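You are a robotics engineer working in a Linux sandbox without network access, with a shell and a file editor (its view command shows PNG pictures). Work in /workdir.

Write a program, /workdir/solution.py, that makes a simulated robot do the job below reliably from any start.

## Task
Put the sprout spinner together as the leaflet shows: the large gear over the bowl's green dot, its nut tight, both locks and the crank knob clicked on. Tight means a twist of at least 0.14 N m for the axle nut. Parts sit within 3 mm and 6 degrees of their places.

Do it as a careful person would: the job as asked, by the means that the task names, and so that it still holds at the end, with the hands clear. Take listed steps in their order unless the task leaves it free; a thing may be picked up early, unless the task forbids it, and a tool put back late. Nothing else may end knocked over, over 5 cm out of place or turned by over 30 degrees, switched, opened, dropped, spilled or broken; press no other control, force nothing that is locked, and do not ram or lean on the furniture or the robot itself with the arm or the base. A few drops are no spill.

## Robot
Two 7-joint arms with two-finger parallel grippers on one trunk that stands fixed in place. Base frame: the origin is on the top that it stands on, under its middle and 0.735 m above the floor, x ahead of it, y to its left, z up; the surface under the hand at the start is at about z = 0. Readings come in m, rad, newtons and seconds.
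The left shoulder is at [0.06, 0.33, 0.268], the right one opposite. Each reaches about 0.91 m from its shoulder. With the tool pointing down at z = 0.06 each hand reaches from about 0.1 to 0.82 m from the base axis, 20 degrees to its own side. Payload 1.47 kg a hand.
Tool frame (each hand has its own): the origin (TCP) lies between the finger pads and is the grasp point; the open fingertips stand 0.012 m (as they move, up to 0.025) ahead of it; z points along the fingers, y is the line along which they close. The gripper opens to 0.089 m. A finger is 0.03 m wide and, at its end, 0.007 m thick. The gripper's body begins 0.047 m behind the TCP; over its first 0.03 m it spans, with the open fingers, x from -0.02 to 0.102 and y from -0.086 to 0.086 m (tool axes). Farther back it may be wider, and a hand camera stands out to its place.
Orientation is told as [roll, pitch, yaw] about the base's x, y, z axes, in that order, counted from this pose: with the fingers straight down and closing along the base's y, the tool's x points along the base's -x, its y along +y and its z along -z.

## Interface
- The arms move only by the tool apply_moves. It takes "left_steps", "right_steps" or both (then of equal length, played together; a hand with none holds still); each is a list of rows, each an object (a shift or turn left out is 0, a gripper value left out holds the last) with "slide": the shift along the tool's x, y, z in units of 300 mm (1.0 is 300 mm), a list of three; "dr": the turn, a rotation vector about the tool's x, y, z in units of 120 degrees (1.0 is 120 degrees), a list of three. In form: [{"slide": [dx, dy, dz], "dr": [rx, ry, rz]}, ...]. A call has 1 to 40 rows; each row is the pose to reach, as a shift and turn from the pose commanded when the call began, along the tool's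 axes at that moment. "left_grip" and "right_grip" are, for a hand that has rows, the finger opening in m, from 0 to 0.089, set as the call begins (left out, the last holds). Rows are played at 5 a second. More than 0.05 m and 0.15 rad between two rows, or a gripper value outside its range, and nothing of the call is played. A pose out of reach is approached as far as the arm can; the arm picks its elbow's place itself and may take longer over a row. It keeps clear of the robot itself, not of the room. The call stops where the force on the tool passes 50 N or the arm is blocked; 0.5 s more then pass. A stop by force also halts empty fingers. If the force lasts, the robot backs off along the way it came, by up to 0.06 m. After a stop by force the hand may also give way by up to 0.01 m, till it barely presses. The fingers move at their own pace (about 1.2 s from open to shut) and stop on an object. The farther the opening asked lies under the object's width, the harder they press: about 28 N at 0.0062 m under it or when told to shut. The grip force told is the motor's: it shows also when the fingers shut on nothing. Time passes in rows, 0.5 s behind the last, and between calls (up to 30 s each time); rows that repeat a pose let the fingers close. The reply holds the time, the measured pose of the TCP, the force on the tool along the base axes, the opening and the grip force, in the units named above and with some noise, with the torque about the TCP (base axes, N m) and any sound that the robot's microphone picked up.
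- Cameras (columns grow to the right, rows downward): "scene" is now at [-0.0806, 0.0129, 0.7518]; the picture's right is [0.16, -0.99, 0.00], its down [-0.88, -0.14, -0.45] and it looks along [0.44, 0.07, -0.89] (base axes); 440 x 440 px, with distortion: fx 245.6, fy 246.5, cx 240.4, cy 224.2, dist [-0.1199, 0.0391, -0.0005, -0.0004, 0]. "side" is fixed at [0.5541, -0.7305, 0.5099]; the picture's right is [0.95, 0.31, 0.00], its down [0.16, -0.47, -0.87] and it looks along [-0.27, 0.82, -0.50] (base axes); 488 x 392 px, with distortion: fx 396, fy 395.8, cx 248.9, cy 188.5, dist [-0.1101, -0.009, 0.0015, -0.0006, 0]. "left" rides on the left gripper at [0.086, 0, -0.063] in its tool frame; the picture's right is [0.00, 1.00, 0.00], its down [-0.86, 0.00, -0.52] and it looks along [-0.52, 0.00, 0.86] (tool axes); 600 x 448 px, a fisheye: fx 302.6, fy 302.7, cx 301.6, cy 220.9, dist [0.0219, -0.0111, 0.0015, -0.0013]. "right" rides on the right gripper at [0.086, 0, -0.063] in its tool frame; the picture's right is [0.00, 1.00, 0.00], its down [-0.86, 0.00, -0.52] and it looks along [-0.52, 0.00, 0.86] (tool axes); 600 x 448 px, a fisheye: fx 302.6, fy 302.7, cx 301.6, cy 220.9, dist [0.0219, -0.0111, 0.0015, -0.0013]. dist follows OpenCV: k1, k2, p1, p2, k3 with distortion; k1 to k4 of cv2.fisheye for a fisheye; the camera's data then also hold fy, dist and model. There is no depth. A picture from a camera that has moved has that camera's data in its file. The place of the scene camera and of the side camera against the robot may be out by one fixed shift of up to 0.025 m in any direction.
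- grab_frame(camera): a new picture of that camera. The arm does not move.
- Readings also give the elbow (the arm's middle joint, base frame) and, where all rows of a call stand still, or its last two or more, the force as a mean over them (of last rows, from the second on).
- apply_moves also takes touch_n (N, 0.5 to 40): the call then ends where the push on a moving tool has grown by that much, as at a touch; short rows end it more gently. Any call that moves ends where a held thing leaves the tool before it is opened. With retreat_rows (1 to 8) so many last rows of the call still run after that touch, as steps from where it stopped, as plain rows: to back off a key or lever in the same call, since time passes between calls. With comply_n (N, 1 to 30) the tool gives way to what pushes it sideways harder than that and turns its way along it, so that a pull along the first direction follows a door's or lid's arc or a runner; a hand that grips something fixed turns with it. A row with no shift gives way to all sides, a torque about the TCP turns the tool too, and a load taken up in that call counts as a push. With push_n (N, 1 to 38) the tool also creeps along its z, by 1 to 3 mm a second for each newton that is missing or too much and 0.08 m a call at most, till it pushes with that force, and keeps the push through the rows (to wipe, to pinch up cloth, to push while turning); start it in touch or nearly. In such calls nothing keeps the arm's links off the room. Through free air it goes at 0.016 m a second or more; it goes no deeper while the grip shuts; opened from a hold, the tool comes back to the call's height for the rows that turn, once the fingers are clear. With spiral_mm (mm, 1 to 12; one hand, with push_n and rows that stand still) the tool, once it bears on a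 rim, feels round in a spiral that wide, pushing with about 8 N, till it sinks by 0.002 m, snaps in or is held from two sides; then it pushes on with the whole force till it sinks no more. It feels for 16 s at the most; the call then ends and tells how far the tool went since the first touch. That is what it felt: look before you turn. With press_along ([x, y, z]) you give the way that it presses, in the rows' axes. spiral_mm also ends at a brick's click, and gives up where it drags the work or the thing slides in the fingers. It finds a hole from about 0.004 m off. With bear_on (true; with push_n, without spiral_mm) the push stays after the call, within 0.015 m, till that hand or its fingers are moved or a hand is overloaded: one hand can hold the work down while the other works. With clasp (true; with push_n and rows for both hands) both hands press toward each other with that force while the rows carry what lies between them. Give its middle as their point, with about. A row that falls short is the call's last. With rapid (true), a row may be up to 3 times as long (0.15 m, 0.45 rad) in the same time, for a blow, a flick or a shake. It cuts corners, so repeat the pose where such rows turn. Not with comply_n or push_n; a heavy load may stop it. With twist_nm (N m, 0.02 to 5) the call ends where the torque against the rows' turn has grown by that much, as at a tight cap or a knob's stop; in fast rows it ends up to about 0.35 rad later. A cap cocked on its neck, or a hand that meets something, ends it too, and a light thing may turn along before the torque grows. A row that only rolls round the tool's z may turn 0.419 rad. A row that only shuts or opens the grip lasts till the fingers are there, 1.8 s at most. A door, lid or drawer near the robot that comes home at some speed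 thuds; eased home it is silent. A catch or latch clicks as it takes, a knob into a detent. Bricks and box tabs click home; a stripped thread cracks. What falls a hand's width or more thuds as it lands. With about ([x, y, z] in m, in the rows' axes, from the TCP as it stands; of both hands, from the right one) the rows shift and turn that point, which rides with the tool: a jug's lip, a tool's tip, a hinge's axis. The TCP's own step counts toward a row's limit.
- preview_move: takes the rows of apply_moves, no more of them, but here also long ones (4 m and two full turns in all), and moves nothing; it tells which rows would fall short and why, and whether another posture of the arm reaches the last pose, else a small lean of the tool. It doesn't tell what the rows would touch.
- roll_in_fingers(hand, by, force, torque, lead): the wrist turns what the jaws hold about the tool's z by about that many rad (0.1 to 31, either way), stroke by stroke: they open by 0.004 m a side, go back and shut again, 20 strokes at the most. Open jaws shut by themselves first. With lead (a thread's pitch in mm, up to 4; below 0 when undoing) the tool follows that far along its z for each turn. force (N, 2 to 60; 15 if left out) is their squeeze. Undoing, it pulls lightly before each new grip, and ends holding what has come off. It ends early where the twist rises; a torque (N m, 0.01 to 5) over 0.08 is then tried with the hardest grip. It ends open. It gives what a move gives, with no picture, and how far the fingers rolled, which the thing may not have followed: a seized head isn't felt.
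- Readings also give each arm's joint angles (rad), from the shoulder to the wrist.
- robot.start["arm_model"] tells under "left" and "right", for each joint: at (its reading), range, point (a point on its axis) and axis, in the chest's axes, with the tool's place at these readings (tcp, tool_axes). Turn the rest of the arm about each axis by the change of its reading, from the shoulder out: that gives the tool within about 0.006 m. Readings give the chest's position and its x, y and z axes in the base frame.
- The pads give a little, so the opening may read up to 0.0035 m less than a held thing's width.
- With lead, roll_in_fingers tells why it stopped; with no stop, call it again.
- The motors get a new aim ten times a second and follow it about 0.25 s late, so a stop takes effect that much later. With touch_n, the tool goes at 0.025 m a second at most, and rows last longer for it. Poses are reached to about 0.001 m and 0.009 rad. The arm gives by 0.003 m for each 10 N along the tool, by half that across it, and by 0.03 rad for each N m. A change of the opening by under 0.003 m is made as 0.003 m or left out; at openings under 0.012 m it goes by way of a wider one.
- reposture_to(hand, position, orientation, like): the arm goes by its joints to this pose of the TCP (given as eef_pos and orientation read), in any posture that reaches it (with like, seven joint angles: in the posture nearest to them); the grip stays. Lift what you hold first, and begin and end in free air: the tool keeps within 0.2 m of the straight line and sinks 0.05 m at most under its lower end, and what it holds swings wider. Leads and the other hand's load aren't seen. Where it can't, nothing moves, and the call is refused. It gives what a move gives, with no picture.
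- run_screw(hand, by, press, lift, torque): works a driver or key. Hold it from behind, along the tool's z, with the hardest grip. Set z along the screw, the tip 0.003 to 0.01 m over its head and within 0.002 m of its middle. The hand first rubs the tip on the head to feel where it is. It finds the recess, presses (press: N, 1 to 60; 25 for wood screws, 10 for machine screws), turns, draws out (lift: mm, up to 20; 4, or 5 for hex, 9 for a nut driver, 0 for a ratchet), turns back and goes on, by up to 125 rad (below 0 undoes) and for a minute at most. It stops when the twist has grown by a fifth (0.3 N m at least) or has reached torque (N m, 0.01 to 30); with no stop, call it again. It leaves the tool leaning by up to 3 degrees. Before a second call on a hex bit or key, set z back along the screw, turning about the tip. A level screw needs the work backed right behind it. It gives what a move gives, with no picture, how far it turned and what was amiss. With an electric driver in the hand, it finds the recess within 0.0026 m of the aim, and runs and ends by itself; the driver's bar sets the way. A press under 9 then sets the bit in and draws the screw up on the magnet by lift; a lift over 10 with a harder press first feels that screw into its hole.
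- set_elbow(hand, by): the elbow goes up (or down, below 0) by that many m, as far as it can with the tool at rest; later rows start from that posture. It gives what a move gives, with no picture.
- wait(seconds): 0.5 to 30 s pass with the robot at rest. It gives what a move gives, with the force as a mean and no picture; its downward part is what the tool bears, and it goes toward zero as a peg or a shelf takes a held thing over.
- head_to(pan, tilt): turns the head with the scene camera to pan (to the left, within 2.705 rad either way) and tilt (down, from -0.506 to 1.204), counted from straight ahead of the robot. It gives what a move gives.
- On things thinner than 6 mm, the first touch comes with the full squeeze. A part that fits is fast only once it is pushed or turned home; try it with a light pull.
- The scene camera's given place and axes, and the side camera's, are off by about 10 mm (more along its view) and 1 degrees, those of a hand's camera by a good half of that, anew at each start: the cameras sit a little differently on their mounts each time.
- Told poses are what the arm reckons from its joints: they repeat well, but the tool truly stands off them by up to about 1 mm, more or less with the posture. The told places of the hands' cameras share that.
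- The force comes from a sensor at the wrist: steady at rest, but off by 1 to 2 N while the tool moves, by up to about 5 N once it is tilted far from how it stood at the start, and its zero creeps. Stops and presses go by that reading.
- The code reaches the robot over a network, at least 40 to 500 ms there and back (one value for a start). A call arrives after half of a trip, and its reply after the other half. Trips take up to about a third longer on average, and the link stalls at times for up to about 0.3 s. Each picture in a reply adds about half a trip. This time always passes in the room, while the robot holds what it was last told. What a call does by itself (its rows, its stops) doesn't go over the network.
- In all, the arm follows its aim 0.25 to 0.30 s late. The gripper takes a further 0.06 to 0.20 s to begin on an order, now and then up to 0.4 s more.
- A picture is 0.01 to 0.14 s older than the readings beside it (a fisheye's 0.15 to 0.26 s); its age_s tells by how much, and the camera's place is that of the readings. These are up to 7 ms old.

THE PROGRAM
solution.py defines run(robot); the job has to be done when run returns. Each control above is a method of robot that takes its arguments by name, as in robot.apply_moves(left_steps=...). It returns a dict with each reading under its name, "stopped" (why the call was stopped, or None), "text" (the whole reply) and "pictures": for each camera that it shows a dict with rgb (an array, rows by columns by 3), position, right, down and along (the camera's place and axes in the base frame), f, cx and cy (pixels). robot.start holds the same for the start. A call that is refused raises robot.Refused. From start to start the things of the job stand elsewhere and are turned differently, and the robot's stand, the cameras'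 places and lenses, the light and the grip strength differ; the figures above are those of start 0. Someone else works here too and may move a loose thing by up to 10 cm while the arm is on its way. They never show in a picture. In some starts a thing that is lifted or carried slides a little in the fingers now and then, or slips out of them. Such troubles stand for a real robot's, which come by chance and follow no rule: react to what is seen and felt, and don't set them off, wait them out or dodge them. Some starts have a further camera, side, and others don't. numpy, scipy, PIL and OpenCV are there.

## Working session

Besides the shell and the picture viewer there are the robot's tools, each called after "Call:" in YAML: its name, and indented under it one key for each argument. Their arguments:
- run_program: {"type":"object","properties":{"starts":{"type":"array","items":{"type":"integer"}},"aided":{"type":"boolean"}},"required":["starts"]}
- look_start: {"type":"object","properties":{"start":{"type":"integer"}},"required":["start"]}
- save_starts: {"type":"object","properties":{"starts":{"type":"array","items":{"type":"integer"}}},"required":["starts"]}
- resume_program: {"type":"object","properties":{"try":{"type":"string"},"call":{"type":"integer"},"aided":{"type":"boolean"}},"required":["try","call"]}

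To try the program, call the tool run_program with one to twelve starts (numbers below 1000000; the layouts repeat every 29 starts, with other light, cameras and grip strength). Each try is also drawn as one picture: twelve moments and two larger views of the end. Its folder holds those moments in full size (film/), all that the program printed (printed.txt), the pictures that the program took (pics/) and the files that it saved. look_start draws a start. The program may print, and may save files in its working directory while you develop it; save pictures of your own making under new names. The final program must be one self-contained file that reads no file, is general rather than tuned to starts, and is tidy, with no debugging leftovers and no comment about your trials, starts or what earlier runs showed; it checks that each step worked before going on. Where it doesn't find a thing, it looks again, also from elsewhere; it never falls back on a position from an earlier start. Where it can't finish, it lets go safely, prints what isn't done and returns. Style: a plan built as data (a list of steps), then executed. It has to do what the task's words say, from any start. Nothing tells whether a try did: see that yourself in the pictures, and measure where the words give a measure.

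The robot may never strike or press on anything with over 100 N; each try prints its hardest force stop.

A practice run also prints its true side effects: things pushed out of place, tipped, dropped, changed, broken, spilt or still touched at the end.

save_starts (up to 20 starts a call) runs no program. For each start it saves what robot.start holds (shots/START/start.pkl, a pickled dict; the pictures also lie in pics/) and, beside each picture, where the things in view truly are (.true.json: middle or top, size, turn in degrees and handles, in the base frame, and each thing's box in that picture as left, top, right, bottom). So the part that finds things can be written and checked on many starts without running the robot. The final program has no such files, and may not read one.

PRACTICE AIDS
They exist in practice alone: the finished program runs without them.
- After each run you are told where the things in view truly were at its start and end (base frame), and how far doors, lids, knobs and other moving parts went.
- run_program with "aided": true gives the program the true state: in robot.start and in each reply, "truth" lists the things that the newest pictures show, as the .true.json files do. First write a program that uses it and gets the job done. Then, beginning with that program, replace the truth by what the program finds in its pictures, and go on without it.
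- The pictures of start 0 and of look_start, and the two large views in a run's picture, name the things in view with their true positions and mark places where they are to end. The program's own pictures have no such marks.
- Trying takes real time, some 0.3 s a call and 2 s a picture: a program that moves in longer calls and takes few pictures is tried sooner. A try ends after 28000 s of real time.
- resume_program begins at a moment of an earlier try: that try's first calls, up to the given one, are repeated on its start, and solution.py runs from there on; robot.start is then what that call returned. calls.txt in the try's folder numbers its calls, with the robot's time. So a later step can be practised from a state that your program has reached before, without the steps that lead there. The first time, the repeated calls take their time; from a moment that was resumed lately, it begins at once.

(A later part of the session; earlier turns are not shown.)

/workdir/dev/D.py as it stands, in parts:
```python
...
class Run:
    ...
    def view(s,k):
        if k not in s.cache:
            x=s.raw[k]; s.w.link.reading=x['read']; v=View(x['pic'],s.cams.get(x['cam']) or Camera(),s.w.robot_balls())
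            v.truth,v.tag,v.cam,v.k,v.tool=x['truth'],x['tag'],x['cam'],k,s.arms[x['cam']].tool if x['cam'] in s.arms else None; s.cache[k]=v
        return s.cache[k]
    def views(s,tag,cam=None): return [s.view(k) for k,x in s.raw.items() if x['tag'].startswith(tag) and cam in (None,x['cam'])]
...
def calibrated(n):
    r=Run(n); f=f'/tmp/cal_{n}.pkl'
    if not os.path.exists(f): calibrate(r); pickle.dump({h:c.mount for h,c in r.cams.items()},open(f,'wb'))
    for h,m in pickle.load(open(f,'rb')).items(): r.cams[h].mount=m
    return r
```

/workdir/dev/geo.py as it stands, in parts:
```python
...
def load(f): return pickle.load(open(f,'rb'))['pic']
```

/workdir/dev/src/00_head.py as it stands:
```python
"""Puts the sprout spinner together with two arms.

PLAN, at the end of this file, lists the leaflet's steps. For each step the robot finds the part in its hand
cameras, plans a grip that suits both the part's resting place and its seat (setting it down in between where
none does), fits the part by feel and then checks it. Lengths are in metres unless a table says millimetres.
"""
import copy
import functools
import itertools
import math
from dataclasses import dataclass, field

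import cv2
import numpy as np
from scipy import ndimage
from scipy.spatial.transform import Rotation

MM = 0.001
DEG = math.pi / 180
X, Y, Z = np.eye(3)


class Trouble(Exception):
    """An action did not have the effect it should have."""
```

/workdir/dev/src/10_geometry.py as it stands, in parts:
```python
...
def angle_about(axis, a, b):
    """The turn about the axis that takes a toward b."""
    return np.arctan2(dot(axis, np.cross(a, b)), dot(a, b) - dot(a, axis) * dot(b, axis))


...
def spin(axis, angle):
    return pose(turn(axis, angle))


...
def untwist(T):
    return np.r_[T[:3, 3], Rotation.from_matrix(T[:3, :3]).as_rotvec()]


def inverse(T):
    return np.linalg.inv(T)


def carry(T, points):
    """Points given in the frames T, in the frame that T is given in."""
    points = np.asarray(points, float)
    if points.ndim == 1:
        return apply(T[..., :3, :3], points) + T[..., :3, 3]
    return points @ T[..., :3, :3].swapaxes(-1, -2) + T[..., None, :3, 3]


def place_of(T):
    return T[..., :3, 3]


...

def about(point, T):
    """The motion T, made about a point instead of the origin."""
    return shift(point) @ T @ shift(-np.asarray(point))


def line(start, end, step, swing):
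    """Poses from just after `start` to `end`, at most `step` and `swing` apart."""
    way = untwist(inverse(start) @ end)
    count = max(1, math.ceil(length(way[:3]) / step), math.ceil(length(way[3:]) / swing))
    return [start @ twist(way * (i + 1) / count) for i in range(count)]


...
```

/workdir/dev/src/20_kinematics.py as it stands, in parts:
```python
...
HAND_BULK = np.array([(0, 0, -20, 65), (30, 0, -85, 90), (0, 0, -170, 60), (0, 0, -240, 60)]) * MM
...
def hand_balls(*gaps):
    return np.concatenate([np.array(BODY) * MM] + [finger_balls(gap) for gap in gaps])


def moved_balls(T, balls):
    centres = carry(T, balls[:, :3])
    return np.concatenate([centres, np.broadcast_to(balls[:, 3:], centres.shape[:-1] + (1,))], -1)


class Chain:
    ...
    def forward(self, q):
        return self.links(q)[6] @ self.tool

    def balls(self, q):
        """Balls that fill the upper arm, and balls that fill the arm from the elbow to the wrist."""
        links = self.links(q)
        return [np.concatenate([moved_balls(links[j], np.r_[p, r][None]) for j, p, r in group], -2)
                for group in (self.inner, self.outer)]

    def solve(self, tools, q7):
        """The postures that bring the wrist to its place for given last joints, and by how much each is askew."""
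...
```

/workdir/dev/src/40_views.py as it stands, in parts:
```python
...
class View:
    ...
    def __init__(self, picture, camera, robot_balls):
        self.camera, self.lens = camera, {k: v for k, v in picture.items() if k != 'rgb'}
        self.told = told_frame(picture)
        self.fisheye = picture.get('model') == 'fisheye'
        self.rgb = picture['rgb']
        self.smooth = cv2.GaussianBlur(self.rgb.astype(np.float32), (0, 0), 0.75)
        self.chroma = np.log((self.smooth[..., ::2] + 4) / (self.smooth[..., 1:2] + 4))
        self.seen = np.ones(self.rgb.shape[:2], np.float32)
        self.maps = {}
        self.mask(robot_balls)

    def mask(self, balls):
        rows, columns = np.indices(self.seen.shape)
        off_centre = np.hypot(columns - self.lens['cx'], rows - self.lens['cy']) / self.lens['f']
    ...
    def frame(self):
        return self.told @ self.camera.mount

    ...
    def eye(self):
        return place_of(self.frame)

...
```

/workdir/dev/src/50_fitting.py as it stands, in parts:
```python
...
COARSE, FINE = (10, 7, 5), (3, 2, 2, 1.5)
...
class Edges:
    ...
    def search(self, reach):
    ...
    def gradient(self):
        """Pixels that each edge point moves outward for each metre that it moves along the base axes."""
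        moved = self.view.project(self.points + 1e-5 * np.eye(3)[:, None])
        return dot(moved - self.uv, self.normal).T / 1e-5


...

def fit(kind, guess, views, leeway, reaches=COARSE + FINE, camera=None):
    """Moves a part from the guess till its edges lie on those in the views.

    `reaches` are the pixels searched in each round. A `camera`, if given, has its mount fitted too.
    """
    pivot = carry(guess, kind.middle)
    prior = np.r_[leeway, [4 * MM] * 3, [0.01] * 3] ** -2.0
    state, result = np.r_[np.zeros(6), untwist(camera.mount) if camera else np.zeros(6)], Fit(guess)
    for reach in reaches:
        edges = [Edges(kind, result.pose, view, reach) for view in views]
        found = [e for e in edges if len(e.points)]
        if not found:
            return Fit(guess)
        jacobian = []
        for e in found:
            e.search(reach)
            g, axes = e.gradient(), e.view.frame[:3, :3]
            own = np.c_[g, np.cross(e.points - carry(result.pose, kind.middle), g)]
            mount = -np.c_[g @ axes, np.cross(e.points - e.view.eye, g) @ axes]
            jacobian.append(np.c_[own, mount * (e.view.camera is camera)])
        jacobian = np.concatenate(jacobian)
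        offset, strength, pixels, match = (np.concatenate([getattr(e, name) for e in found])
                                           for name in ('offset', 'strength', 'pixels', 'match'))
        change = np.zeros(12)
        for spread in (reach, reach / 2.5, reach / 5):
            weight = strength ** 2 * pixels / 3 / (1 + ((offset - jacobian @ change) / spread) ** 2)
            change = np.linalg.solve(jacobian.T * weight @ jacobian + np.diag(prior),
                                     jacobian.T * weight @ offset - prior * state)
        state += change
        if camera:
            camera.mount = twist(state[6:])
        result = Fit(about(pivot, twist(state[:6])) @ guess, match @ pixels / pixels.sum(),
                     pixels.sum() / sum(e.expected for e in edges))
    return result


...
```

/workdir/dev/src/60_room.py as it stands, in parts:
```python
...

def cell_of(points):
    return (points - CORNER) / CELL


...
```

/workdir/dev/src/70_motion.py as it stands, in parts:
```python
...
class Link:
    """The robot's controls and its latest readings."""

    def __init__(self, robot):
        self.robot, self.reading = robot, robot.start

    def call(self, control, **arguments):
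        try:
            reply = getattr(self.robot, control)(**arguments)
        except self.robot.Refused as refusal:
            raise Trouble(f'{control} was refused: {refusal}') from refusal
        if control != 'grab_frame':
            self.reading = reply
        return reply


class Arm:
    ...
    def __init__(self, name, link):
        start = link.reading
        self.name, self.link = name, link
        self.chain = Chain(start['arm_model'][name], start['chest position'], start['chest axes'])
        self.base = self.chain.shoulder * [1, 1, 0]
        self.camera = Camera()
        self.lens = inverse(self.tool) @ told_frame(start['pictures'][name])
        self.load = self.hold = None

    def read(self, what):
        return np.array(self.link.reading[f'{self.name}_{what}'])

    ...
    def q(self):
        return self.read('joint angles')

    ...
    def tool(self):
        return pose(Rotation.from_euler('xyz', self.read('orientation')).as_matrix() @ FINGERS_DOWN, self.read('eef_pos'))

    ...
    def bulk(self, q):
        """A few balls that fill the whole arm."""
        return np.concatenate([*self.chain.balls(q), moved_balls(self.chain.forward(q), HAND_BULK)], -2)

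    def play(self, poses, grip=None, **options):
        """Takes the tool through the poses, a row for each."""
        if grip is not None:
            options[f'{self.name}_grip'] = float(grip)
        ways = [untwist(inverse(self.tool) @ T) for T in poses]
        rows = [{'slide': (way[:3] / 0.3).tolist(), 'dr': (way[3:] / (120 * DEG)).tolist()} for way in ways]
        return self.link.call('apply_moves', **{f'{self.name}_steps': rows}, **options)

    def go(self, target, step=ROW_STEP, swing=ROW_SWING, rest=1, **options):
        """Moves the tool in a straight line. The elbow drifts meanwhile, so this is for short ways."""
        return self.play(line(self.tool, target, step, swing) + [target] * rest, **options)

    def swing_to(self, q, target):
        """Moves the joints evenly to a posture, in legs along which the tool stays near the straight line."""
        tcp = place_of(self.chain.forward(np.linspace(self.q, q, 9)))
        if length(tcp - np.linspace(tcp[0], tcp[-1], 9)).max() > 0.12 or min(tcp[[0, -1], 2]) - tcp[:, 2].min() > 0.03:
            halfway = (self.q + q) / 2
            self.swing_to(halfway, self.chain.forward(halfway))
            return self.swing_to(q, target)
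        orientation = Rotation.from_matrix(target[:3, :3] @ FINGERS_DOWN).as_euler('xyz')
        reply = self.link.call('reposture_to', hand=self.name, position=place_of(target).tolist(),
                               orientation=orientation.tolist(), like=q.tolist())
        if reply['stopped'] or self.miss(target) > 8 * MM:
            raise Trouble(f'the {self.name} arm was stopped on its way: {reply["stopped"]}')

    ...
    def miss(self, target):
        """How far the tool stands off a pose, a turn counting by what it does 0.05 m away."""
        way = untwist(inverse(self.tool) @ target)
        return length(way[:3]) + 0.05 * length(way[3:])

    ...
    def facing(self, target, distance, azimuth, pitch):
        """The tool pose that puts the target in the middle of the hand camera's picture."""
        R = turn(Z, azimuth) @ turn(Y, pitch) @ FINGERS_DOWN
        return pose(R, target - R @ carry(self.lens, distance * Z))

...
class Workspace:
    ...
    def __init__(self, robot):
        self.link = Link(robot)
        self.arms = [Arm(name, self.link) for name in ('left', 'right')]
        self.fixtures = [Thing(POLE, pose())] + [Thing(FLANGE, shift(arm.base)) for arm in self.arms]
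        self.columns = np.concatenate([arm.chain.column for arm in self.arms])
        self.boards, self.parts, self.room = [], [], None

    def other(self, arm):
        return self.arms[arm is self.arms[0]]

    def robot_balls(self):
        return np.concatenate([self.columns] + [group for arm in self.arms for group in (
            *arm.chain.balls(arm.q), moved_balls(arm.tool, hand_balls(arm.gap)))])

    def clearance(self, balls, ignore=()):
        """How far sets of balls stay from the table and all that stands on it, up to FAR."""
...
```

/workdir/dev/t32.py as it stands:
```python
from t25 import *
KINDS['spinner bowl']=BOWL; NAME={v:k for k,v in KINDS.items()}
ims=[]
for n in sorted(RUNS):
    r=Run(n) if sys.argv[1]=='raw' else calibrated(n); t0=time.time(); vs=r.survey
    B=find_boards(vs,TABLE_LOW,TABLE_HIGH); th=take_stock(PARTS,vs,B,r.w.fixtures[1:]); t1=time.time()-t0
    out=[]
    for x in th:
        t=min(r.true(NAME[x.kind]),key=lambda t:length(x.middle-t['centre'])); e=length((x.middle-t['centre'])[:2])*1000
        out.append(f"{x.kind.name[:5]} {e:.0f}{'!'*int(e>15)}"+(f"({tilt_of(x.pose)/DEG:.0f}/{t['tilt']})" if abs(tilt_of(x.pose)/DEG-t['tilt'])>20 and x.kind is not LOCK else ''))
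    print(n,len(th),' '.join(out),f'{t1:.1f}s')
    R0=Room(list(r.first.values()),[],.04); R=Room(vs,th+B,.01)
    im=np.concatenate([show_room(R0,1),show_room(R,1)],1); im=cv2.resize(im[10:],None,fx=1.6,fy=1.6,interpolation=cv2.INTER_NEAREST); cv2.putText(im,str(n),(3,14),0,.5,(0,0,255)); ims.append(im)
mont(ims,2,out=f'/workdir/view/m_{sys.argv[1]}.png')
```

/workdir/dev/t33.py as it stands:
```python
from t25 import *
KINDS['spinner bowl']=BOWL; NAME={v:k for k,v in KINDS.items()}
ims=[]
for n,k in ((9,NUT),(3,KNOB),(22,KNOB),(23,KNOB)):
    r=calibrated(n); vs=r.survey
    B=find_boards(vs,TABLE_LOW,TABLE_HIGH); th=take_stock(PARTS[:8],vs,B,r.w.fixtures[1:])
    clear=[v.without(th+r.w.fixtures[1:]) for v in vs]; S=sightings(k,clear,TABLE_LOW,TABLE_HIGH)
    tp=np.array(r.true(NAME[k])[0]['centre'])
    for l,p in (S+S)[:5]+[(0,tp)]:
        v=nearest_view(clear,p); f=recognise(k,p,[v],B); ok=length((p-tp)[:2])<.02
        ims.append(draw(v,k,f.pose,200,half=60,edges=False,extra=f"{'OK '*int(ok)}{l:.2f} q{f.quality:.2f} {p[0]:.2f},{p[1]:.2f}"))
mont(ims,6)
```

```bash
cd /workdir; ls runs; for r in 009 010 011 012 013 014 015 016; do echo "## $r"; grep -v "^ *$" runs/${r}_start0/printed.txt | cut -c1-210 | head -40; done 2>/dev/null | head -170
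```

```text
003_start0
004_start0
005_start0
006_start0
007_start0
008_start0
009_start0
010_start0
011_start0
012_start0
013_start0
014_start0
015_start0
016_start0
017_start1
017_start2
017_start3
017_start6
018_start0
019_start19
020_start0
020_start11
020_start12
020_start16
020_start17
020_start22
020_start23
020_start3
020_start4
020_start5
020_start7
020_start9
## 009
t=85.0 right pos [0.3264, 0.066, 0.1271] ori [-0.002, 0.016, -1.831] F [0.2, -0.8, 4.0] M [0.46, 0.0, 0.01] gap 0.012 gf 28.2 q [0.056, 0.25, 0.951, 2.169, -0.267, 0.829, -0.14] stop=None 
    TEXT ['left_mean force: [-0.12, -0.06, 0.08]', 'right_mean force: [-0.38, -1.16, 4.06]', "right joints allow a turn about the tool's z of: [3.316, -3.491]"]
   TRUTH spinner bowl [0.293, 0.073, 0.052] -105.0 0 [0.0, 0.103]
   TRUTH spinner lid [0.293, 0.074, 0.102] -105.0 1 [0.085, 0.118]
   TRUTH lid lock [0.165, 0.459, 0.01] -115.0 0 [0.0, 0.02]
   TRUTH lid lock [0.212, -0.284, 0.02] 116.0 0 [0.01, 0.03]
t=87.8 right pos [0.3265, 0.0661, 0.1262] ori [0.002, 0.014, -1.827] F [-2.0, -3.9, 11.1] M [0.35, -0.08, 0.07] gap 0.012 gf 27.9 q [0.059, 0.253, 0.948, 2.169, -0.274, 0.829, -0.136] stop=None 
    TEXT ['left_mean force: [-0.11, -0.06, 0.11]', 'right_mean force: [-1.89, -3.62, 10.25]', "right joints allow a turn about the tool's z of: [3.316, -3.491]"]
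   TRUTH spinner bowl [0.293, 0.073, 0.052] -105.0 0 [0.0, 0.103]
   TRUTH spinner lid [0.293, 0.074, 0.1] -105.0 0 [0.086, 0.115]
   TRUTH lid lock [0.165, 0.459, 0.01] -115.0 0 [0.0, 0.02]
   TRUTH lid lock [0.212, -0.284, 0.02] 116.0 0 [0.01, 0.03]
t=90.2 right pos [0.3265, 0.0658, 0.1262] ori [0.002, 0.014, -1.827] F [0.1, -0.2, 0.5] M [0.02, -0.05, -0.01] gap 0.0352 gf 0.1 q [0.059, 0.251, 0.948, 2.169, -0.272, 0.829, -0.138] stop=None 
    TEXT ['left_mean force: [-0.1, -0.02, 0.12]', 'right_mean force: [-0.08, -0.14, 0.63]', "right joints allow a turn about the tool's z of: [3.316, -3.491]"]
   TRUTH spinner bowl [0.293, 0.073, 0.052] -105.0 0 [0.0, 0.103]
   TRUTH drive disc [0.293, 0.073, 0.087] -135.0 0 [0.064, 0.11]
   TRUTH spinner lid [0.293, 0.074, 0.1] -105.0 0 [0.086, 0.115]
   TRUTH lid lock [0.165, 0.459, 0.01] -115.0 0 [0.0, 0.02]
   TRUTH lid lock [0.212, -0.284, 0.02] 116.0 0 [0.01, 0.03]
t=94.9 right pos [0.2937, 0.0731, 0.2396] ori [-0.002, 0.002, -1.836] F [-0.1, 0.5, 0.1] M [-0.07, 0.0, 0.0] gap 0.0352 gf 0.0 q [-0.18, -0.054, 1.204, 2.03, 0.059, 1.133, -0.307] stop=None err [-0.3 -0.8 -0.4]
t=96.4 right pos [0.2884, 0.0525, 0.1701] ori [-0.001, 0.297, -1.832] F [-0.4, -0.3, -0.1] M [0.06, -0.06, -0.01] gap 0.0352 gf 0.0 q [0.031, -0.288, 0.972, 2.473, 0.576, 0.62, -0.73] stop=None err [0.2 0.3 0.7
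    TEXT ["right joints allow a turn about the tool's z of: [4.189, -2.443]"]
t=100.1 right pos [0.2938, 0.0733, 0.2402] ori [0.002, -0.002, -0.262] F [-0.4, 0.2, 0.4] M [-0.03, -0.05, -0.01] gap 0.0352 gf 0.1 q [0.185, -0.031, 0.852, 2.03, 0.026, 1.131, -1.854] stop=None err [-0.2 -0.6 
t=101.6 right pos [0.3154, 0.0683, 0.1691] ori [-0.004, 0.302, -0.262] F [-0.6, 0.1, 0.1] M [-0.01, -0.09, 0.0] gap 0.0352 gf 0.1 q [0.134, 0.232, 0.794, 2.014, 0.129, 1.086, -2.023] stop=None err [-0.3  0.2 -0
    TEXT ["right joints allow a turn about the tool's z of: [5.061, -1.745]"]
--- pick lock
t=105.6 right pos [0.2116, -0.2839, 0.2396] ori [0.002, 0.0, -1.565] F [0.0, 0.1, 0.0] M [-0.01, 0.0, 0.0] gap 0.0352 gf 0.0 q [0.346, -1.246, -0.03, 2.824, -0.03, 1.562, -1.241] stop=None err [-0.9 -0.4 -0.4]
t=110.0 right pos [0.2149, -0.2833, 0.0654] ori [-0.004, 0.0, -1.576] F [-0.1, -0.2, 0.1] M [0.03, -0.01, 0.0] gap 0.0352 gf 0.2 q [1.108, -2.021, -1.37, 3.163, -1.356, 2.019, -0.433] stop=None err [ 2.4  0.2 2
    TEXT ['right hand out of reach, approached as far as the arm can: row 3 (row 3: joint 2, 4 at its end (1 is at the shoulder); short by 0.014 m and 0.0 rad)', "right joints allow a turn about the tool's z of
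t=111.5 right pos [0.2149, -0.2833, 0.0654] ori [-0.004, 0.0, -1.576] F [-0.1, 0.0, 0.2] M [0.01, -0.01, 0.0] gap 0.0 gf 20.9 q [1.108, -2.021, -1.37, 3.163, -1.356, 2.018, -0.433] stop=None 
    TEXT ['left_mean force: [0.04, 0.07, 0.26]', 'right_mean force: [0.03, -0.17, 0.08]', "right joints allow a turn about the tool's z of: [3.491, -1.396]"]
t=113.0 right pos [0.2125, -0.2833, 0.0885] ori [-0.002, 0.0, -1.567] F [-0.2, -0.5, 0.5] M [0.08, -0.03, 0.0] gap 0.0 gf 20.5 q [1.199, -1.984, -1.173, 3.126, -1.176, 1.991, -0.389] stop=None err [ 0.   0.2 -0
    TEXT ["right joints allow a turn about the tool's z of: [3.491, -1.396]"]
--- lower lock
t=117.4 right pos [0.27, -0.0154, 0.24] ori [0.0, 0.003, -0.261] F [-0.2, -0.5, 0.5] M [0.09, -0.04, 0.0] gap 0.0 gf 20.6 q [0.841, -0.316, 0.126, 2.325, 0.047, 1.133, -1.939] stop=None err [-0.2 -0.4  0. ]
t=119.0 right pos [0.2702, -0.0156, 0.1424] ori [0.0, -0.003, -0.262] F [-0.3, -0.1, 0.2] M [0.03, -0.04, 0.0] gap 0.0 gf 20.4 q [0.838, -0.185, 0.145, 2.503, 0.031, 0.82, -1.922] stop=None err [ 0.  -0.6 -0.1]
    TEXT ["right joints allow a turn about the tool's z of: [5.76, -1.222]"]
t=121.9 right pos [0.2702, -0.0148, 0.1272] ori [0.0, -0.003, -0.262] F [-0.4, -0.6, 1.6] M [0.01, -0.01, 0.0] gap 0.0 gf 20.6 q [0.836, -0.15, 0.148, 2.52, 0.028, 0.77, -1.916] stop=stopped in row 10 (right ha
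    TEXT ["right joints allow a turn about the tool's z of: [5.061, -1.047]", "stopped in row 10 (right hand): the force on the tool changed by as much as was asked; the commanded pose now lies on the row's lin
   TRUTH spinner bowl [0.293, 0.073, 0.051] -105.0 0 [0.0, 0.103]
## 010
--- pick lock
t=106.2 right pos [0.2174, -0.2811, 0.2397] ori [-0.004, -0.346, -2.62] F [-0.1, 0.3, 0.0] M [-0.04, -0.02, 0.02] gap 0.0352 gf 0.0 q [0.386, -0.806, -0.009, 2.632, -0.051, 1.66, -0.138] stop=None err [-0.1 -0.
t=111.1 right pos [0.2178, -0.2808, 0.0427] ori [-0.003, -0.346, -2.616] F [-0.3, 0.0, 0.0] M [0.0, -0.04, 0.0] gap 0.0352 gf 0.1 q [0.365, -0.382, -0.007, 3.005, -0.072, 0.862, -0.108] stop=stopped in row 5 (r
    TEXT ["right joints allow a turn about the tool's z of: [3.491, -3.665]", "stopped in row 5 (right hand): the force on the tool changed by as much as was asked; the commanded pose now lies on the row's line
t=112.6 right pos [0.2176, -0.2808, 0.0434] ori [-0.003, -0.346, -2.616] F [0.3, -0.3, 0.0] M [0.05, 0.04, -0.03] gap 0.018 gf 27.0 q [0.365, -0.389, -0.005, 3.007, -0.072, 0.866, -0.108] stop=None 
    TEXT ['left_mean force: [-0.06, 0.04, 0.19]', 'right_mean force: [0.12, -0.34, 0.07]', "right joints allow a turn about the tool's z of: [3.491, -3.665]"]
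t=114.3 right pos [0.2177, -0.2807, 0.0874] ori [-0.003, -0.344, -2.617] F [0.0, -0.4, 0.0] M [0.05, -0.01, -0.02] gap 0.018 gf 27.4 q [0.37, -0.572, -0.005, 2.964, -0.059, 1.093, -0.122] stop=None err [ 0.2 -0
    TEXT ["right joints allow a turn about the tool's z of: [4.014, -4.014]"]
--- lower lock
t=118.9 right pos [0.2719, -0.0091, 0.2401] ori [-0.002, -0.352, -1.834] F [-0.3, -0.1, 0.3] M [0.04, -0.05, 0.0] gap 0.018 gf 27.6 q [2.114, -0.021, -1.063, 1.988, -0.103, 1.508, -0.229] stop=None err [0.2 0.2
t=120.6 right pos [0.2722, -0.0098, 0.1406] ori [0.003, -0.346, -1.831] F [-0.1, -0.2, -0.2] M [0.01, -0.01, 0.0] gap 0.018 gf 28.1 q [2.079, 0.18, -1.073, 2.169, 0.051, 1.215, -0.351] stop=None err [ 0.5 -0.5 
    TEXT ["right joints allow a turn about the tool's z of: [4.014, -2.793]"]
t=122.8 right pos [0.2716, -0.0092, 0.1328] ori [0.003, -0.346, -1.831] F [0.1, 0.6, 0.0] M [0.04, 0.0, -0.01] gap 0.018 gf 28.2 q [2.063, 0.201, -1.059, 2.178, 0.068, 1.194, -0.363] stop=stopped in row 7 (righ
    TEXT ["right joints allow a turn about the tool's z of: [4.014, -2.793]", "stopped in row 7 (right hand): the force on the tool changed by as much as was asked; the commanded pose now lies on the row's line
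   TRUTH spinner bowl [0.293, 0.073, 0.052] -105.0 0 [0.0, 0.103]
   TRUTH lid lock [0.165, 0.459, 0.01] -115.0 0 [0.0, 0.02]
   TRUTH lid lock [0.27, -0.016, 0.11] 161.0 0 [0.1, 0.12]
t=125.6 right pos [0.2715, -0.0091, 0.1247] ori [0.003, -0.346, -1.831] F [-0.4, 0.0, 1.6] M [0.05, -0.04, 0.01] gap 0.018 gf 27.9 q [2.049, 0.223, -1.045, 2.187, 0.087, 1.175, -0.375] stop=None 
    TEXT ['left_mean force: [-0.02, 0.01, 0.18]', 'right_mean force: [0.07, 0.85, 0.62]', "right joints allow a turn about the tool's z of: [3.84, -2.793]"]
   TRUTH spinner bowl [0.293, 0.073, 0.052] -105.0 0 [0.0, 0.103]
   TRUTH lid lock [0.165, 0.459, 0.01] -115.0 0 [0.0, 0.02]
   TRUTH lid lock [0.27, -0.016, 0.102] 161.0 0 [0.092, 0.112]
t=128.2 right pos [0.2716, -0.0088, 0.1245] ori [0.003, -0.346, -1.831] F [-0.2, -0.2, 7.4] M [-0.03, 0.03, 0.0] gap 0.018 gf 28.3 q [2.049, 0.223, -1.044, 2.187, 0.087, 1.173, -0.375] stop=None 
    TEXT ['left_mean force: [-0.01, -0.02, 0.16]', 'right_mean force: [-0.6, -0.77, 7.41]', "right joints allow a turn about the tool's z of: [3.84, -2.793]"]
   TRUTH spinner bowl [0.293, 0.073, 0.052] -105.0 0 [0.0, 0.103]
   TRUTH lid lock [0.165, 0.459, 0.01] -115.0 0 [0.0, 0.02]
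   TRUTH lid lock [0.27, -0.016, 0.102] 161.0 0 [0.092, 0.112]
t=130.7 right pos [0.2718, -0.0086, 0.1245] ori [0.003, -0.346, -1.831] F [-0.9, -1.5, 10.9] M [-0.04, 0.01, 0.0] gap 0.018 gf 27.9 q [2.046, 0.225, -1.042, 2.183, 0.089, 1.175, -0.377] stop=None 
    TEXT ['left_mean force: [-0.01, -0.03, 0.16]', 'right_mean force: [-1.24, -1.7, 11.56]', "right joints allow a turn about the tool's z of: [3.84, -2.793]"]
   TRUTH spinner bowl [0.293, 0.073, 0.052] -105.0 0 [0.0, 0.103]
   TRUTH lid lock [0.165, 0.459, 0.01] -115.0 0 [0.0, 0.02]
   TRUTH lid lock [0.27, -0.015, 0.101] 161.0 0 [0.091, 0.112]
t=133.2 right pos [0.2717, -0.0085, 0.1235] ori [0.002, -0.347, -1.831] F [-2.5, -3.6, 16.1] M [-0.1, 0.07, 0.01] gap 0.018 gf 27.6 q [2.04, 0.23, -1.038, 2.183, 0.093, 1.175, -0.38] stop=None 
    TEXT ['left_mean force: [-0.04, -0.03, 0.16]', 'right_mean force: [-2.04, -3.1, 15.2]', "right joints allow a turn about the tool's z of: [3.84, -2.793]", 'heard: snap']
   TRUTH spinner bowl [0.293, 0.073, 0.052] -105.0 0 [0.0, 0.103]
   TRUTH lid lock [0.165, 0.459, 0.01] -115.0 0 [0.0, 0.02]
   TRUTH lid lock [0.27, -0.016, 0.1] 161.0 0 [0.09, 0.111]
t=135.7 right pos [0.2719, -0.0084, 0.1225] ori [0.0, -0.349, -1.831] F [-2.9, -4.3, 18.9] M [-0.15, 0.13, -0.01] gap 0.018 gf 28.3 q [2.035, 0.234, -1.033, 2.183, 0.098, 1.173, -0.384] stop=None 
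    TEXT ['left_mean force: [-0.05, -0.01, 0.14]', 'right_mean force: [-2.95, -4.23, 18.94]', "right joints allow a turn about the tool's z of: [3.84, -2.793]"]
   TRUTH spinner bowl [0.293, 0.073, 0.052] -105.0 0 [0.0, 0.103]
## 011
t=146.4 right pos [0.3293, -0.3001, 0.3004] ori [-0.002, 0.005, -1.0] F [-0.2, -0.4, 0.1] M [0.08, -0.02, -0.01] gap 0.0348 gf 0.1 q [0.157, -0.723, -0.035, 2.443, -0.019, 1.424, -2.007] stop=None err [-0.7 -0.
--- pick sgear
t=148.1 left pos [0.3043, 0.23, 0.2402] ori [0.0, 0.002, -1.571] F [-0.2, 0.0, 0.1] M [-0.01, -0.04, 0.0] gap 0.0352 gf 0.1 q [0.36, -0.752, 0.024, 2.634, 0.016, 1.26, 1.943] stop=None err [ 0.3 -0.5  0.2]
t=153.0 left pos [0.3044, 0.2297, 0.0389] ori [0.0, 0.0, -1.571] F [0.0, 0.0, 0.0] M [-0.01, -0.01, 0.0] gap 0.0352 gf 0.0 q [0.326, -0.265, 0.077, 2.972, 0.045, 0.433, 1.93] stop=None err [ 0.4 -0.8 -0.6]
    TEXT ["left joints allow a turn about the tool's z of: [5.76, -1.571]"]
t=154.5 left pos [0.3044, 0.2298, 0.0389] ori [0.002, -0.007, -1.569] F [0.0, 0.1, 0.1] M [-0.03, -0.01, 0.0] gap 0.0188 gf 28.5 q [0.333, -0.267, 0.066, 2.978, 0.058, 0.428, 1.916] stop=None 
    TEXT ['left_mean force: [-0.01, 0.08, 0.08]', 'right_mean force: [-0.2, -0.43, 0.16]', "left joints allow a turn about the tool's z of: [5.76, -1.571]"]
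t=156.2 left pos [0.3044, 0.2301, 0.0903] ori [0.0, 0.0, -1.571] F [-0.2, 0.0, 0.0] M [-0.01, -0.04, -0.01] gap 0.0188 gf 28.0 q [0.363, -0.485, 0.03, 2.936, 0.021, 0.691, 1.944] stop=None err [ 0.4 -0.4  0.8]
    TEXT ["left joints allow a turn about the tool's z of: [5.76, -1.92]"]
   TRUTH drive disc [0.293, 0.073, 0.087] -135.0 0 [0.064, 0.11]
   TRUTH small gear [0.304, 0.231, 0.061] 129.0 0 [0.051, 0.07]
--- lower sgear
t=164.4 left pos [0.2934, 0.0723, 0.2401] ori [-0.002, 0.002, -0.593] F [-0.2, 0.1, 0.1] M [-0.03, -0.03, -0.01] gap 0.0188 gf 27.7 q [1.115, -0.436, -0.25, 2.414, -0.112, 1.155, -2.801] stop=None err [ 0.3 -0.
t=165.7 left pos [0.2928, 0.0737, 0.1595] ori [0.002, -0.003, -0.593] F [-0.1, 0.0, 0.0] M [-0.01, -0.02, -0.01] gap 0.0188 gf 27.9 q [1.11, -0.34, -0.271, 2.581, -0.117, 0.89, -2.808] stop=None err [-0.3  0.6 
    TEXT ["left joints allow a turn about the tool's z of: [1.047, -6.283]"]
t=168.3 left pos [0.2935, 0.0731, 0.147] ori [0.002, -0.003, -0.593] F [0.0, 0.1, 0.8] M [0.0, -0.05, -0.01] gap 0.0188 gf 28.5 q [1.11, -0.312, -0.276, 2.599, -0.113, 0.845, -2.812] stop=stopped in row 9 (left
    TEXT ["left joints allow a turn about the tool's z of: [1.047, -6.283]", "stopped in row 9 (left hand): the force on the tool changed by as much as was asked; the commanded pose now lies on the row's line, 
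   TRUTH drive disc [0.293, 0.073, 0.087] -135.0 0 [0.064, 0.11]
   TRUTH small gear [0.293, 0.073, 0.117] -176.0 0 [0.108, 0.127]
t=171.1 left pos [0.2934, 0.0729, 0.147] ori [0.0, -0.005, -0.593] F [0.1, 0.6, 3.8] M [0.01, -0.02, -0.01] gap 0.0188 gf 27.4 q [1.11, -0.314, -0.274, 2.601, -0.115, 0.843, -2.812] stop=None 
    TEXT ['left_mean force: [-0.16, 0.62, 3.74]', 'right_mean force: [-0.18, -0.41, 0.05]', "left joints allow a turn about the tool's z of: [1.047, -6.283]"]
   TRUTH drive disc [0.293, 0.073, 0.087] -135.0 0 [0.064, 0.11]
   TRUTH small gear [0.293, 0.073, 0.117] -176.0 0 [0.108, 0.127]
t=174.0 left pos [0.293, 0.0738, 0.1414] ori [0.001, 0.0, -0.943] F [-0.1, -0.2, 0.0] M [-0.02, -0.03, 0.0] gap 0.0188 gf 27.4 q [1.34, -0.332, -0.506, 2.604, -0.216, 0.841, -3.081] stop=None 
    TEXT ["left joints allow a turn about the tool's z of: [0.698, -6.283]"]
   TRUTH drive disc [0.293, 0.074, 0.087] -135.0 0 [0.064, 0.111]
   TRUTH small gear [0.293, 0.074, 0.112] 164.0 0 [0.102, 0.121]
t=177.0 left pos [0.2936, 0.0735, 0.133] ori [0.004, -0.002, -1.29] F [-0.6, 0.6, 3.5] M [-0.01, -0.01, 0.02] gap 0.0188 gf 27.8 q [1.969, -0.6, -1.114, 2.58, -0.667, 0.969, -3.081] stop=None 
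    TEXT ["left joints allow a turn about the tool's z of: [0.175, -6.283]"]
   TRUTH drive disc [0.294, 0.074, 0.087] -147.0 0 [0.064, 0.11]
   TRUTH small gear [0.294, 0.074, 0.103] 144.0 0 [0.094, 0.113]
t=179.9 left pos [0.2933, 0.0735, 0.1305] ori [0.004, 0.0, -1.644] F [0.0, 0.0, -0.1] M [-0.01, -0.02, 0.01] gap 0.0188 gf 28.0 q [2.302, -1.243, -1.267, 2.515, -1.14, 1.477, -3.081] stop=None 
    TEXT ["left joints allow a turn about the tool's z of: [0.0, -6.283]"]
   TRUTH drive disc [0.293, 0.074, 0.087] -169.0 0 [0.064, 0.11]
   TRUTH small gear [0.293, 0.074, 0.101] 124.0 0 [0.092, 0.111]
t=181.7 left pos [0.2933, 0.0736, 0.1314] ori [0.003, 0.0, -1.642] F [0.1, -0.1, 0.1] M [0.0, 0.02, 0.0] gap 0.0296 gf 0.1 q [2.321, -1.297, -1.26, 2.51, -1.166, 1.527, -3.06] stop=None 
    TEXT ['left_mean force: [0.07, 0.04, 0.11]', 'right_mean force: [-0.07, -0.43, 0.12]', "left joints allow a turn about the tool's z of: [0.0, -6.283]"]
   TRUTH spinner bowl [0.293, 0.074, 0.052] -105.0 0 [0.0, 0.103]
   TRUTH drive disc [0.293, 0.074, 0.087] -169.0 0 [0.064, 0.11]
   TRUTH small gear [0.293, 0.074, 0.1] 127.0 0 [0.09, 0.109]
## 012
t=208.7 right pos [0.2479, 0.0863, 0.1449] ori [0.005, 0.0, -0.262] F [0.0, -0.4, 0.1] M [0.06, 0.0, -0.01] gap 0.0744 gf 27.3 q [0.618, 0.07, 0.534, 2.225, -0.045, 0.852, -1.7] stop=None err [ 0.1 -0.3 -0.1]
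    TEXT ["right joints allow a turn about the tool's z of: [4.712, -1.396]"]
t=212.0 right pos [0.248, 0.0865, 0.1224] ori [0.005, 0.002, -0.262] F [-0.4, -0.4, -0.2] M [0.0, -0.03, -0.01] gap 0.0744 gf 27.7 q [0.621, 0.115, 0.531, 2.248, -0.08, 0.789, -1.674] stop=stopped in row 13 (ri
    TEXT ["right joints allow a turn about the tool's z of: [4.712, -1.396]", "stopped in row 13 (right hand): the force on the tool changed by as much as was asked; the commanded pose now lies on the row's lin
   TRUTH small gear [0.293, 0.074, 0.1] 128.0 0 [0.09, 0.109]
   TRUTH large gear [0.247, 0.087, 0.113] -105.0 0 [0.102, 0.124]
t=214.8 right pos [0.2482, 0.0867, 0.1228] ori [0.005, 0.0, -0.262] F [-0.7, -1.5, 2.8] M [-0.03, 0.0, -0.01] gap 0.0744 gf 27.6 q [0.621, 0.115, 0.531, 2.246, -0.08, 0.791, -1.674] stop=None 
    TEXT ['left_mean force: [0.07, -0.02, 0.04]', 'right_mean force: [-0.73, -1.54, 2.82]', "right joints allow a turn about the tool's z of: [4.712, -1.396]"]
   TRUTH drive disc [0.293, 0.074, 0.087] -169.0 0 [0.064, 0.11]
   TRUTH small gear [0.293, 0.074, 0.1] 128.0 0 [0.09, 0.109]
   TRUTH large gear [0.247, 0.087, 0.114] -105.0 0 [0.103, 0.125]
t=217.8 right pos [0.2478, 0.0863, 0.1128] ori [0.002, 0.001, -0.438] F [-0.2, -0.9, -0.1] M [0.05, 0.0, -0.01] gap 0.0744 gf 27.4 q [0.637, 0.136, 0.517, 2.255, -0.094, 0.768, -1.489] stop=None 
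    TEXT ["right joints allow a turn about the tool's z of: [4.538, -1.571]"]
   TRUTH drive disc [0.293, 0.074, 0.087] -169.0 0 [0.064, 0.11]
   TRUTH small gear [0.293, 0.074, 0.1] 130.0 0 [0.09, 0.109]
   TRUTH large gear [0.247, 0.087, 0.104] -115.0 0 [0.093, 0.115]
t=220.7 right pos [0.2478, 0.0863, 0.1099] ori [-0.003, -0.002, -0.611] F [0.0, -3.4, 1.1] M [0.05, 0.0, 0.03] gap 0.0744 gf 27.5 q [0.653, 0.147, 0.501, 2.253, -0.103, 0.766, -1.307] stop=None 
    TEXT ["right joints allow a turn about the tool's z of: [4.363, -1.745]"]
   TRUTH drive disc [0.293, 0.073, 0.087] -156.0 0 [0.064, 0.11]
   TRUTH small gear [0.293, 0.073, 0.1] 155.0 0 [0.09, 0.109]
   TRUTH large gear [0.247, 0.087, 0.101] -125.0 0 [0.09, 0.111]
t=222.5 right pos [0.2478, 0.0864, 0.1099] ori [-0.003, -0.002, -0.612] F [0.2, 0.0, -0.1] M [0.01, 0.04, -0.01] gap 0.0884 gf 0.0 q [0.653, 0.147, 0.501, 2.253, -0.103, 0.766, -1.306] stop=None 
    TEXT ['left_mean force: [0.04, -0.02, 0.04]', 'right_mean force: [0.2, -0.87, 0.09]', "right joints allow a turn about the tool's z of: [4.363, -1.745]"]
   TRUTH spinner bowl [0.293, 0.074, 0.052] -105.0 0 [0.0, 0.103]
   TRUTH drive disc [0.293, 0.073, 0.087] -156.0 0 [0.064, 0.11]
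   TRUTH small gear [0.293, 0.073, 0.1] 153.0 0 [0.09, 0.109]
   TRUTH large gear [0.247, 0.087, 0.101] -124.0 0 [0.09, 0.111]
--- pick nut
t=229.0 right pos [0.327, -0.3768, 0.2399] ori [0.004, -0.002, -0.23] F [0.0, -0.4, -0.1] M [0.08, 0.01, -0.01] gap 0.0884 gf 0.0 q [0.321, -0.792, -0.398, 2.609, -0.288, 1.292, -2.796] stop=None err [ 0.  -0.3
t=233.9 right pos [0.3271, -0.3768, 0.0386] ori [0.002, 0.003, -0.225] F [0.0, -0.1, 0.0] M [0.02, 0.01, -0.01] gap 0.0396 gf 0.0 q [0.379, -0.274, -0.656, 2.934, -0.379, 0.459, -2.829] stop=None err [ 0.1 -0.3
    TEXT ["right joints allow a turn about the tool's z of: [6.283, -0.698]"]
t=235.6 right pos [0.3271, -0.3768, 0.0386] ori [0.002, 0.003, -0.227] F [0.0, -0.2, 0.0] M [0.04, 0.0, -0.01] gap 0.0 gf 22.8 q [0.379, -0.274, -0.654, 2.934, -0.379, 0.459, -2.829] stop=None 
    TEXT ['left_mean force: [-0.01, -0.09, 0.06]', 'right_mean force: [0.03, -0.16, -0.03]', "right joints allow a turn about the tool's z of: [6.283, -0.698]"]
t=237.4 right pos [0.3272, -0.3765, 0.0887] ori [0.002, 0.0, -0.225] F [0.1, 0.1, -0.4] M [-0.01, 0.02, -0.02] gap 0.0 gf 23.3 q [0.325, -0.511, -0.578, 2.901, -0.412, 0.723, -2.793] stop=None err [ 0.2  0.  -0
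    TEXT ["right joints allow a turn about the tool's z of: [6.283, -0.698]"]
   TRUTH axle nut [0.259, -0.376, 0.013] -43.0 0 [0.0, 0.026]
--- lower nut
t=242.2 right pos [0.2483, 0.0858, 0.2394] ori [-0.002, 0.0, -0.262] F [0.0, -0.5, 0.0] M [0.07, 0.01, -0.01] gap 0.0 gf 22.8 q [0.55, -0.059, 0.585, 2.063, 0.035, 1.129, -1.763] stop=None err [ 0.5 -0.8 -0.6]
t=244.3 right pos [0.248, 0.0875, 0.17] ori [-0.002, -0.002, -0.26] F [-0.2, -0.2, 0.2] M [0.04, -0.02, 0.0] gap 0.0 gf 22.7 q [0.557, 0.035, 0.595, 2.182, -0.026, 0.932, -1.714] stop=None err [0.2 0.9 0.5]
    TEXT ["right joints allow a turn about the tool's z of: [4.712, -1.222]"]
## 013
--- pick nut
t=240.3 right pos [0.2599, -0.3752, 0.24] ori [0.002, -0.003, -0.227] F [-0.1, -0.5, 0.1] M [0.09, 0.0, -0.01] gap 0.0 gf 23.1 q [0.271, -1.093, -0.346, 2.742, -0.305, 1.47, -2.779] stop=None err [-0.1  0.3  0.
t=245.2 right pos [0.2608, -0.3749, 0.039] ori [0.0, -0.004, -0.232] F [-0.1, 0.2, -0.3] M [-0.03, -0.01, 0.0] gap 0.04 gf 0.0 q [0.164, -0.597, -0.637, 3.143, -0.641, 0.593, -2.74] stop=None err [0.8 0.6 0. ]
    TEXT ["right joints allow a turn about the tool's z of: [6.109, -0.698]"]
t=246.7 right pos [0.2608, -0.3749, 0.0391] ori [0.0, -0.004, -0.232] F [0.2, 0.0, 0.1] M [-0.01, 0.03, 0.0] gap 0.0248 gf 27.9 q [0.164, -0.599, -0.635, 3.143, -0.641, 0.593, -2.74] stop=None 
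```

```bash
cd /workdir/dev; python - <<'E'
def sub(p,a,b,n=1):
    s=open(p).read(); assert s.count(a)>=1,(p,a); open(p,'w').write(s.replace(a,b) if n==0 else s.replace(a,b,n))
p='src/40_views.py'
sub(p,"""        self.seen = np.ones(self.rgb.shape[:2], np.float32)
        self.maps = {}
        self.mask(robot_balls)

    def mask(self, balls):
        rows, columns""","""        self.robot_balls, self.maps = robot_balls, {}
        self.mask_robot()

    def mask_robot(self):
        balls, self.seen = self.robot_balls, np.ones(self.rgb.shape[:2], np.float32)
        rows, columns""")
p='src/50_fitting.py'
sub(p,'''def fit(kind, guess, views, leeway, reaches=COARSE + FINE, camera=None):
    """Moves a part from the guess till its edges lie on those in the views.

    `reaches` are the pixels searched in each round. A `camera`, if given, has its mount fitted too.
    """
    pivot = carry(guess, kind.middle)
    prior = np.r_[leeway, [4 * MM] * 3, [0.01] * 3] ** -2.0
''','''def fit(kind, guess, views, leeway, reaches=COARSE + FINE, axes=np.eye(3), camera=None):
    """Moves a part from the guess, within a leeway along and about `axes`, till its edges lie on those in the views.

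    `reaches` are the pixels searched in each round. A `camera`, if given, has its mount fitted too.
    """
    pivot = carry(guess, kind.middle)
    prior = block_diag(axes, axes, np.eye(6)) / np.r_[leeway, [4 * MM] * 3, [0.01] * 3]
    prior = prior @ prior.T
''')
sub(p,"""            g, axes = e.gradient(), e.view.frame[:3, :3]
""","""            g, lens = e.gradient(), e.view.frame[:3, :3]
""")
sub(p,"mount = -np.c_[g @ axes, np.cross(e.points - e.view.eye, g) @ axes]","mount = -np.c_[g @ lens, np.cross(e.points - e.view.eye, g) @ lens]")
sub(p,"""            change = np.linalg.solve(jacobian.T * weight @ jacobian + np.diag(prior),
                                     jacobian.T * weight @ offset - prior * state)""","""            change = np.linalg.solve(jacobian.T * weight @ jacobian + prior, jacobian.T * weight @ offset - prior @ state)""")
sub('src/00_head.py',"from scipy import ndimage\n","from scipy import ndimage\nfrom scipy.linalg import block_diag\n")
sub('src/10_geometry.py','''def about(point, T):''','''def squared(T):
    """The frame turned about its own z till its y is level."""
    return T @ spin(Z, angle_about(Z, Y, np.cross(T[2, :3], Z)))


def about(point, T):''')
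p='src/60_room.py'
sub(p,"""

def cell_of""","""POLE_BALLS = np.array([(0, 0, z, 50) for z in range(10, 400, 40)] + [(x, 0, 90, 48) for x in (-90, -45, 45, 90)]) * MM


def cell_of""")
p='src/70_motion.py'
sub(p,'''    """The robot's controls and its latest readings."""

    def __init__(self, robot):
        self.robot, self.reading = robot, robot.start
''','''    """The robot's controls, its latest readings and the number of clicks it has heard."""

    def __init__(self, robot):
        self.robot, self.reading, self.clicks = robot, robot.start, 0
''')
sub(p,"""            self.reading = reply
""","""            self.reading = reply
            self.clicks += bool(re.search(r'heard:.*(snap|click)', reply['text']))
""")
sub('src/00_head.py',"import math\n","import math\nimport re\n")
sub(p,"""        self.load = self.hold = None
""","""        self.load = self.hold = None
        self.force_at_rest = 0.0
""")
sub(p,'''        """A few balls that fill the whole arm."""
        return np.concatenate([*self.chain.balls(q), moved_balls(self.chain.forward(q), HAND_BULK)], -2)
''','''        """A few balls that fill the whole arm and what it holds."""
        held = [[*carry(self.hold, self.load.kind.middle), self.load.kind.extent]] if self.load else []
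        return np.concatenate([*self.chain.balls(q), moved_balls(self.chain.forward(q), np.array([*HAND_BULK, *held]))], -2)

    def command(self, control, **arguments):
        reply = self.link.call(control, **arguments)
        if self.load:
            thing, thing.pose = self.load, self.tool @ self.hold
            if self.gap < thing.kind.band.width * MM - 5 * MM:
                self.load = None
                raise Trouble(f'the {thing.kind.name} slipped out of the fingers')
        return reply
''')
sub(p,"""        ways = [untwist(inverse(self.tool) @ T) for T in poses]
""","""        ways = [untwist(inverse(self.tool) @ T).round(6) for T in poses]
""")
sub(p,"return self.link.call('apply_moves', **{f'{self.name}_steps': rows}, **options)","return self.command('apply_moves', **{f'{self.name}_steps': rows}, **options)")
sub(p,"""        reply = self.link.call('reposture_to', hand=self.name, position=place_of(target).tolist(),
                               orientation=orientation.tolist(), like=q.tolist())""","""        reply = self.command('reposture_to', hand=self.name, position=place_of(target).tolist(),
                             orientation=orientation.tolist(), like=q.tolist())""")
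sub(p,'''    def swing_to(self''','''    def settle(self, target):
        """Takes up what the tool is still off a pose, and notes the force reading in free air."""
        for _ in range(2):
            if self.miss(target) > 0.6 * MM:
                self.go(target)
        self.force_at_rest = self.read('contact_force')[2]

    def feel_to(self, target, step, force):
        """Moves straight to a pose in rows of a given length, and tells whether a touch ended the move."""
        poses = line(self.tool, target, step, 0.02) + [target]
        return any(self.play(poses[i:i + 40], touch_n=force)['stopped'] for i in range(0, len(poses), 40))

    def press(self, force, poses=None, **options):
        """Pushes downward with a force, on the spot or while going through some poses."""
        return self.play(poses or [self.tool] * 6, push_n=float(np.clip(force + self.force_at_rest, 1, 38)),
                         press_along=(-self.tool[2, :3]).tolist(), **options)

    def swing_to(self''')
sub(p,'''        """The tool pose that puts the target in the middle of the hand camera's picture."""''','''        """The tool poses that put the target in the middle of the hand camera's picture."""''')
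sub(p,'''        self.boards, self.parts, self.room = [], [], None
''','''        self.boards, self.parts, self.room = [], [], None
        self.mounted, self.overview, self.setbacks = [], [], []

    @property
    def loose(self):
        return [thing for thing in self.parts if thing not in self.mounted]

    def mounted_part(self, kind):
        return next(thing for thing in self.mounted if thing.kind is kind)
''')
sub(p,'''        return np.concatenate([self.columns] + [group for arm in self.arms for group in (
            *arm.chain.balls(arm.q), moved_balls(arm.tool, hand_balls(arm.gap)))])''','''        return np.concatenate([self.columns, POLE_BALLS] + [group for arm in self.arms for group in (
            [[*arm.base, 0.06]], *arm.chain.balls(arm.q), moved_balls(arm.tool, hand_balls(arm.gap)))])''')
sub('D.py',"""r.cams[h].mount=m
""","""r.cams[h].mount=m
    for v in r.cache.values(): v.mask_robot()
""")
E
python t32.py cal | cut -c1-140; grep -n "reposture\|REFUSED" /workdir/runs/020_start3/log.txt | grep -B2 -A2 REFUSED | cut -c1-300; cat /workdir/runs/020_start16/printed.txt | head
```

```text
0 10 bowl 1 baske 1 lid 0 large 1 drive 1 small 0 lock 1 lock 1 nut 1 knob 1 5.7s
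1 10 bowl 1 baske 1 lid 2 large 2 drive 3 small 3 lock 3 lock 3 nut 1 knob 1 7.4s
2 10 bowl 0 baske 2 lid 3 large 2 drive 2 small 2 lock 2 lock 0 nut 6(0/180) knob 2 6.2s
3 10 bowl 2 baske 1 lid 2 large 2 drive 3 small 2(90/44) lock 1 lock 1 nut 2 knob 1062! 5.9s
4 10 bowl 1 baske 2 lid 1 large 5 drive 3 small 3 lock 2 lock 1 nut 1 knob 2 4.7s
5 10 bowl 2 baske 3 lid 2 large 2 drive 3 small 3 lock 2 lock 1 nut 2 knob 2 5.3s
6 10 bowl 0 baske 2 lid 0 large 0 drive 1 small 1 lock 1 lock 1 nut 1 knob 1 5.9s
7 10 bowl 1 baske 1 lid 1 large 2 drive 1 small 2 lock 1 lock 0 nut 2 knob 0 5.5s
9 10 bowl 1 baske 0 lid 1 large 1 drive 1 small 1 lock 2 lock 3 nut 607!(90/0) knob 2 7.1s
11 10 bowl 1 baske 1 lid 2 large 1 drive 1 small 0 lock 0 lock 1 nut 2 knob 1 5.4s
12 10 bowl 2 baske 2 lid 2 large 2 drive 3 small 1 lock 3 lock 1 nut 2 knob 2 6.8s
16 10 bowl 1 baske 1 lid 1 large 2 drive 1 small 1(176/0) lock 1 lock 2 nut 4 knob 1 7.3s
17 10 bowl 1 baske 2 lid 1 large 1 drive 4 small 1 lock 1 lock 1 nut 1 knob 1 5.6s
22 10 bowl 1 baske 4 lid 2 large 1 drive 4 small 4 lock 1 lock 5 nut 1 knob 1121!(0/90) 6.4s
23 10 bowl 1 baske 9(180/10) lid 1 large 1 drive 1 small 1 lock 5 lock 1 nut 1 knob 1 5.8s
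163:  #124 REFUSED reposture_to {'hand': 'right'} it found no way there; nothing moved
the left arm has no free way
the left arm has no free way
the left arm has no free way
the left arm has no free way
NO VIEW lid lock 0.403 0.171 52
the left arm has no free way
the left arm has no free way
the left arm has no free way
the left arm has no free way
NO VIEW lid lock 0.403 0.171 52
```

```bash
cd /workdir/dev; sed -i 's/,(23,KNOB))/)/' t33.py; python t33.py
```

```text
(no output)
```

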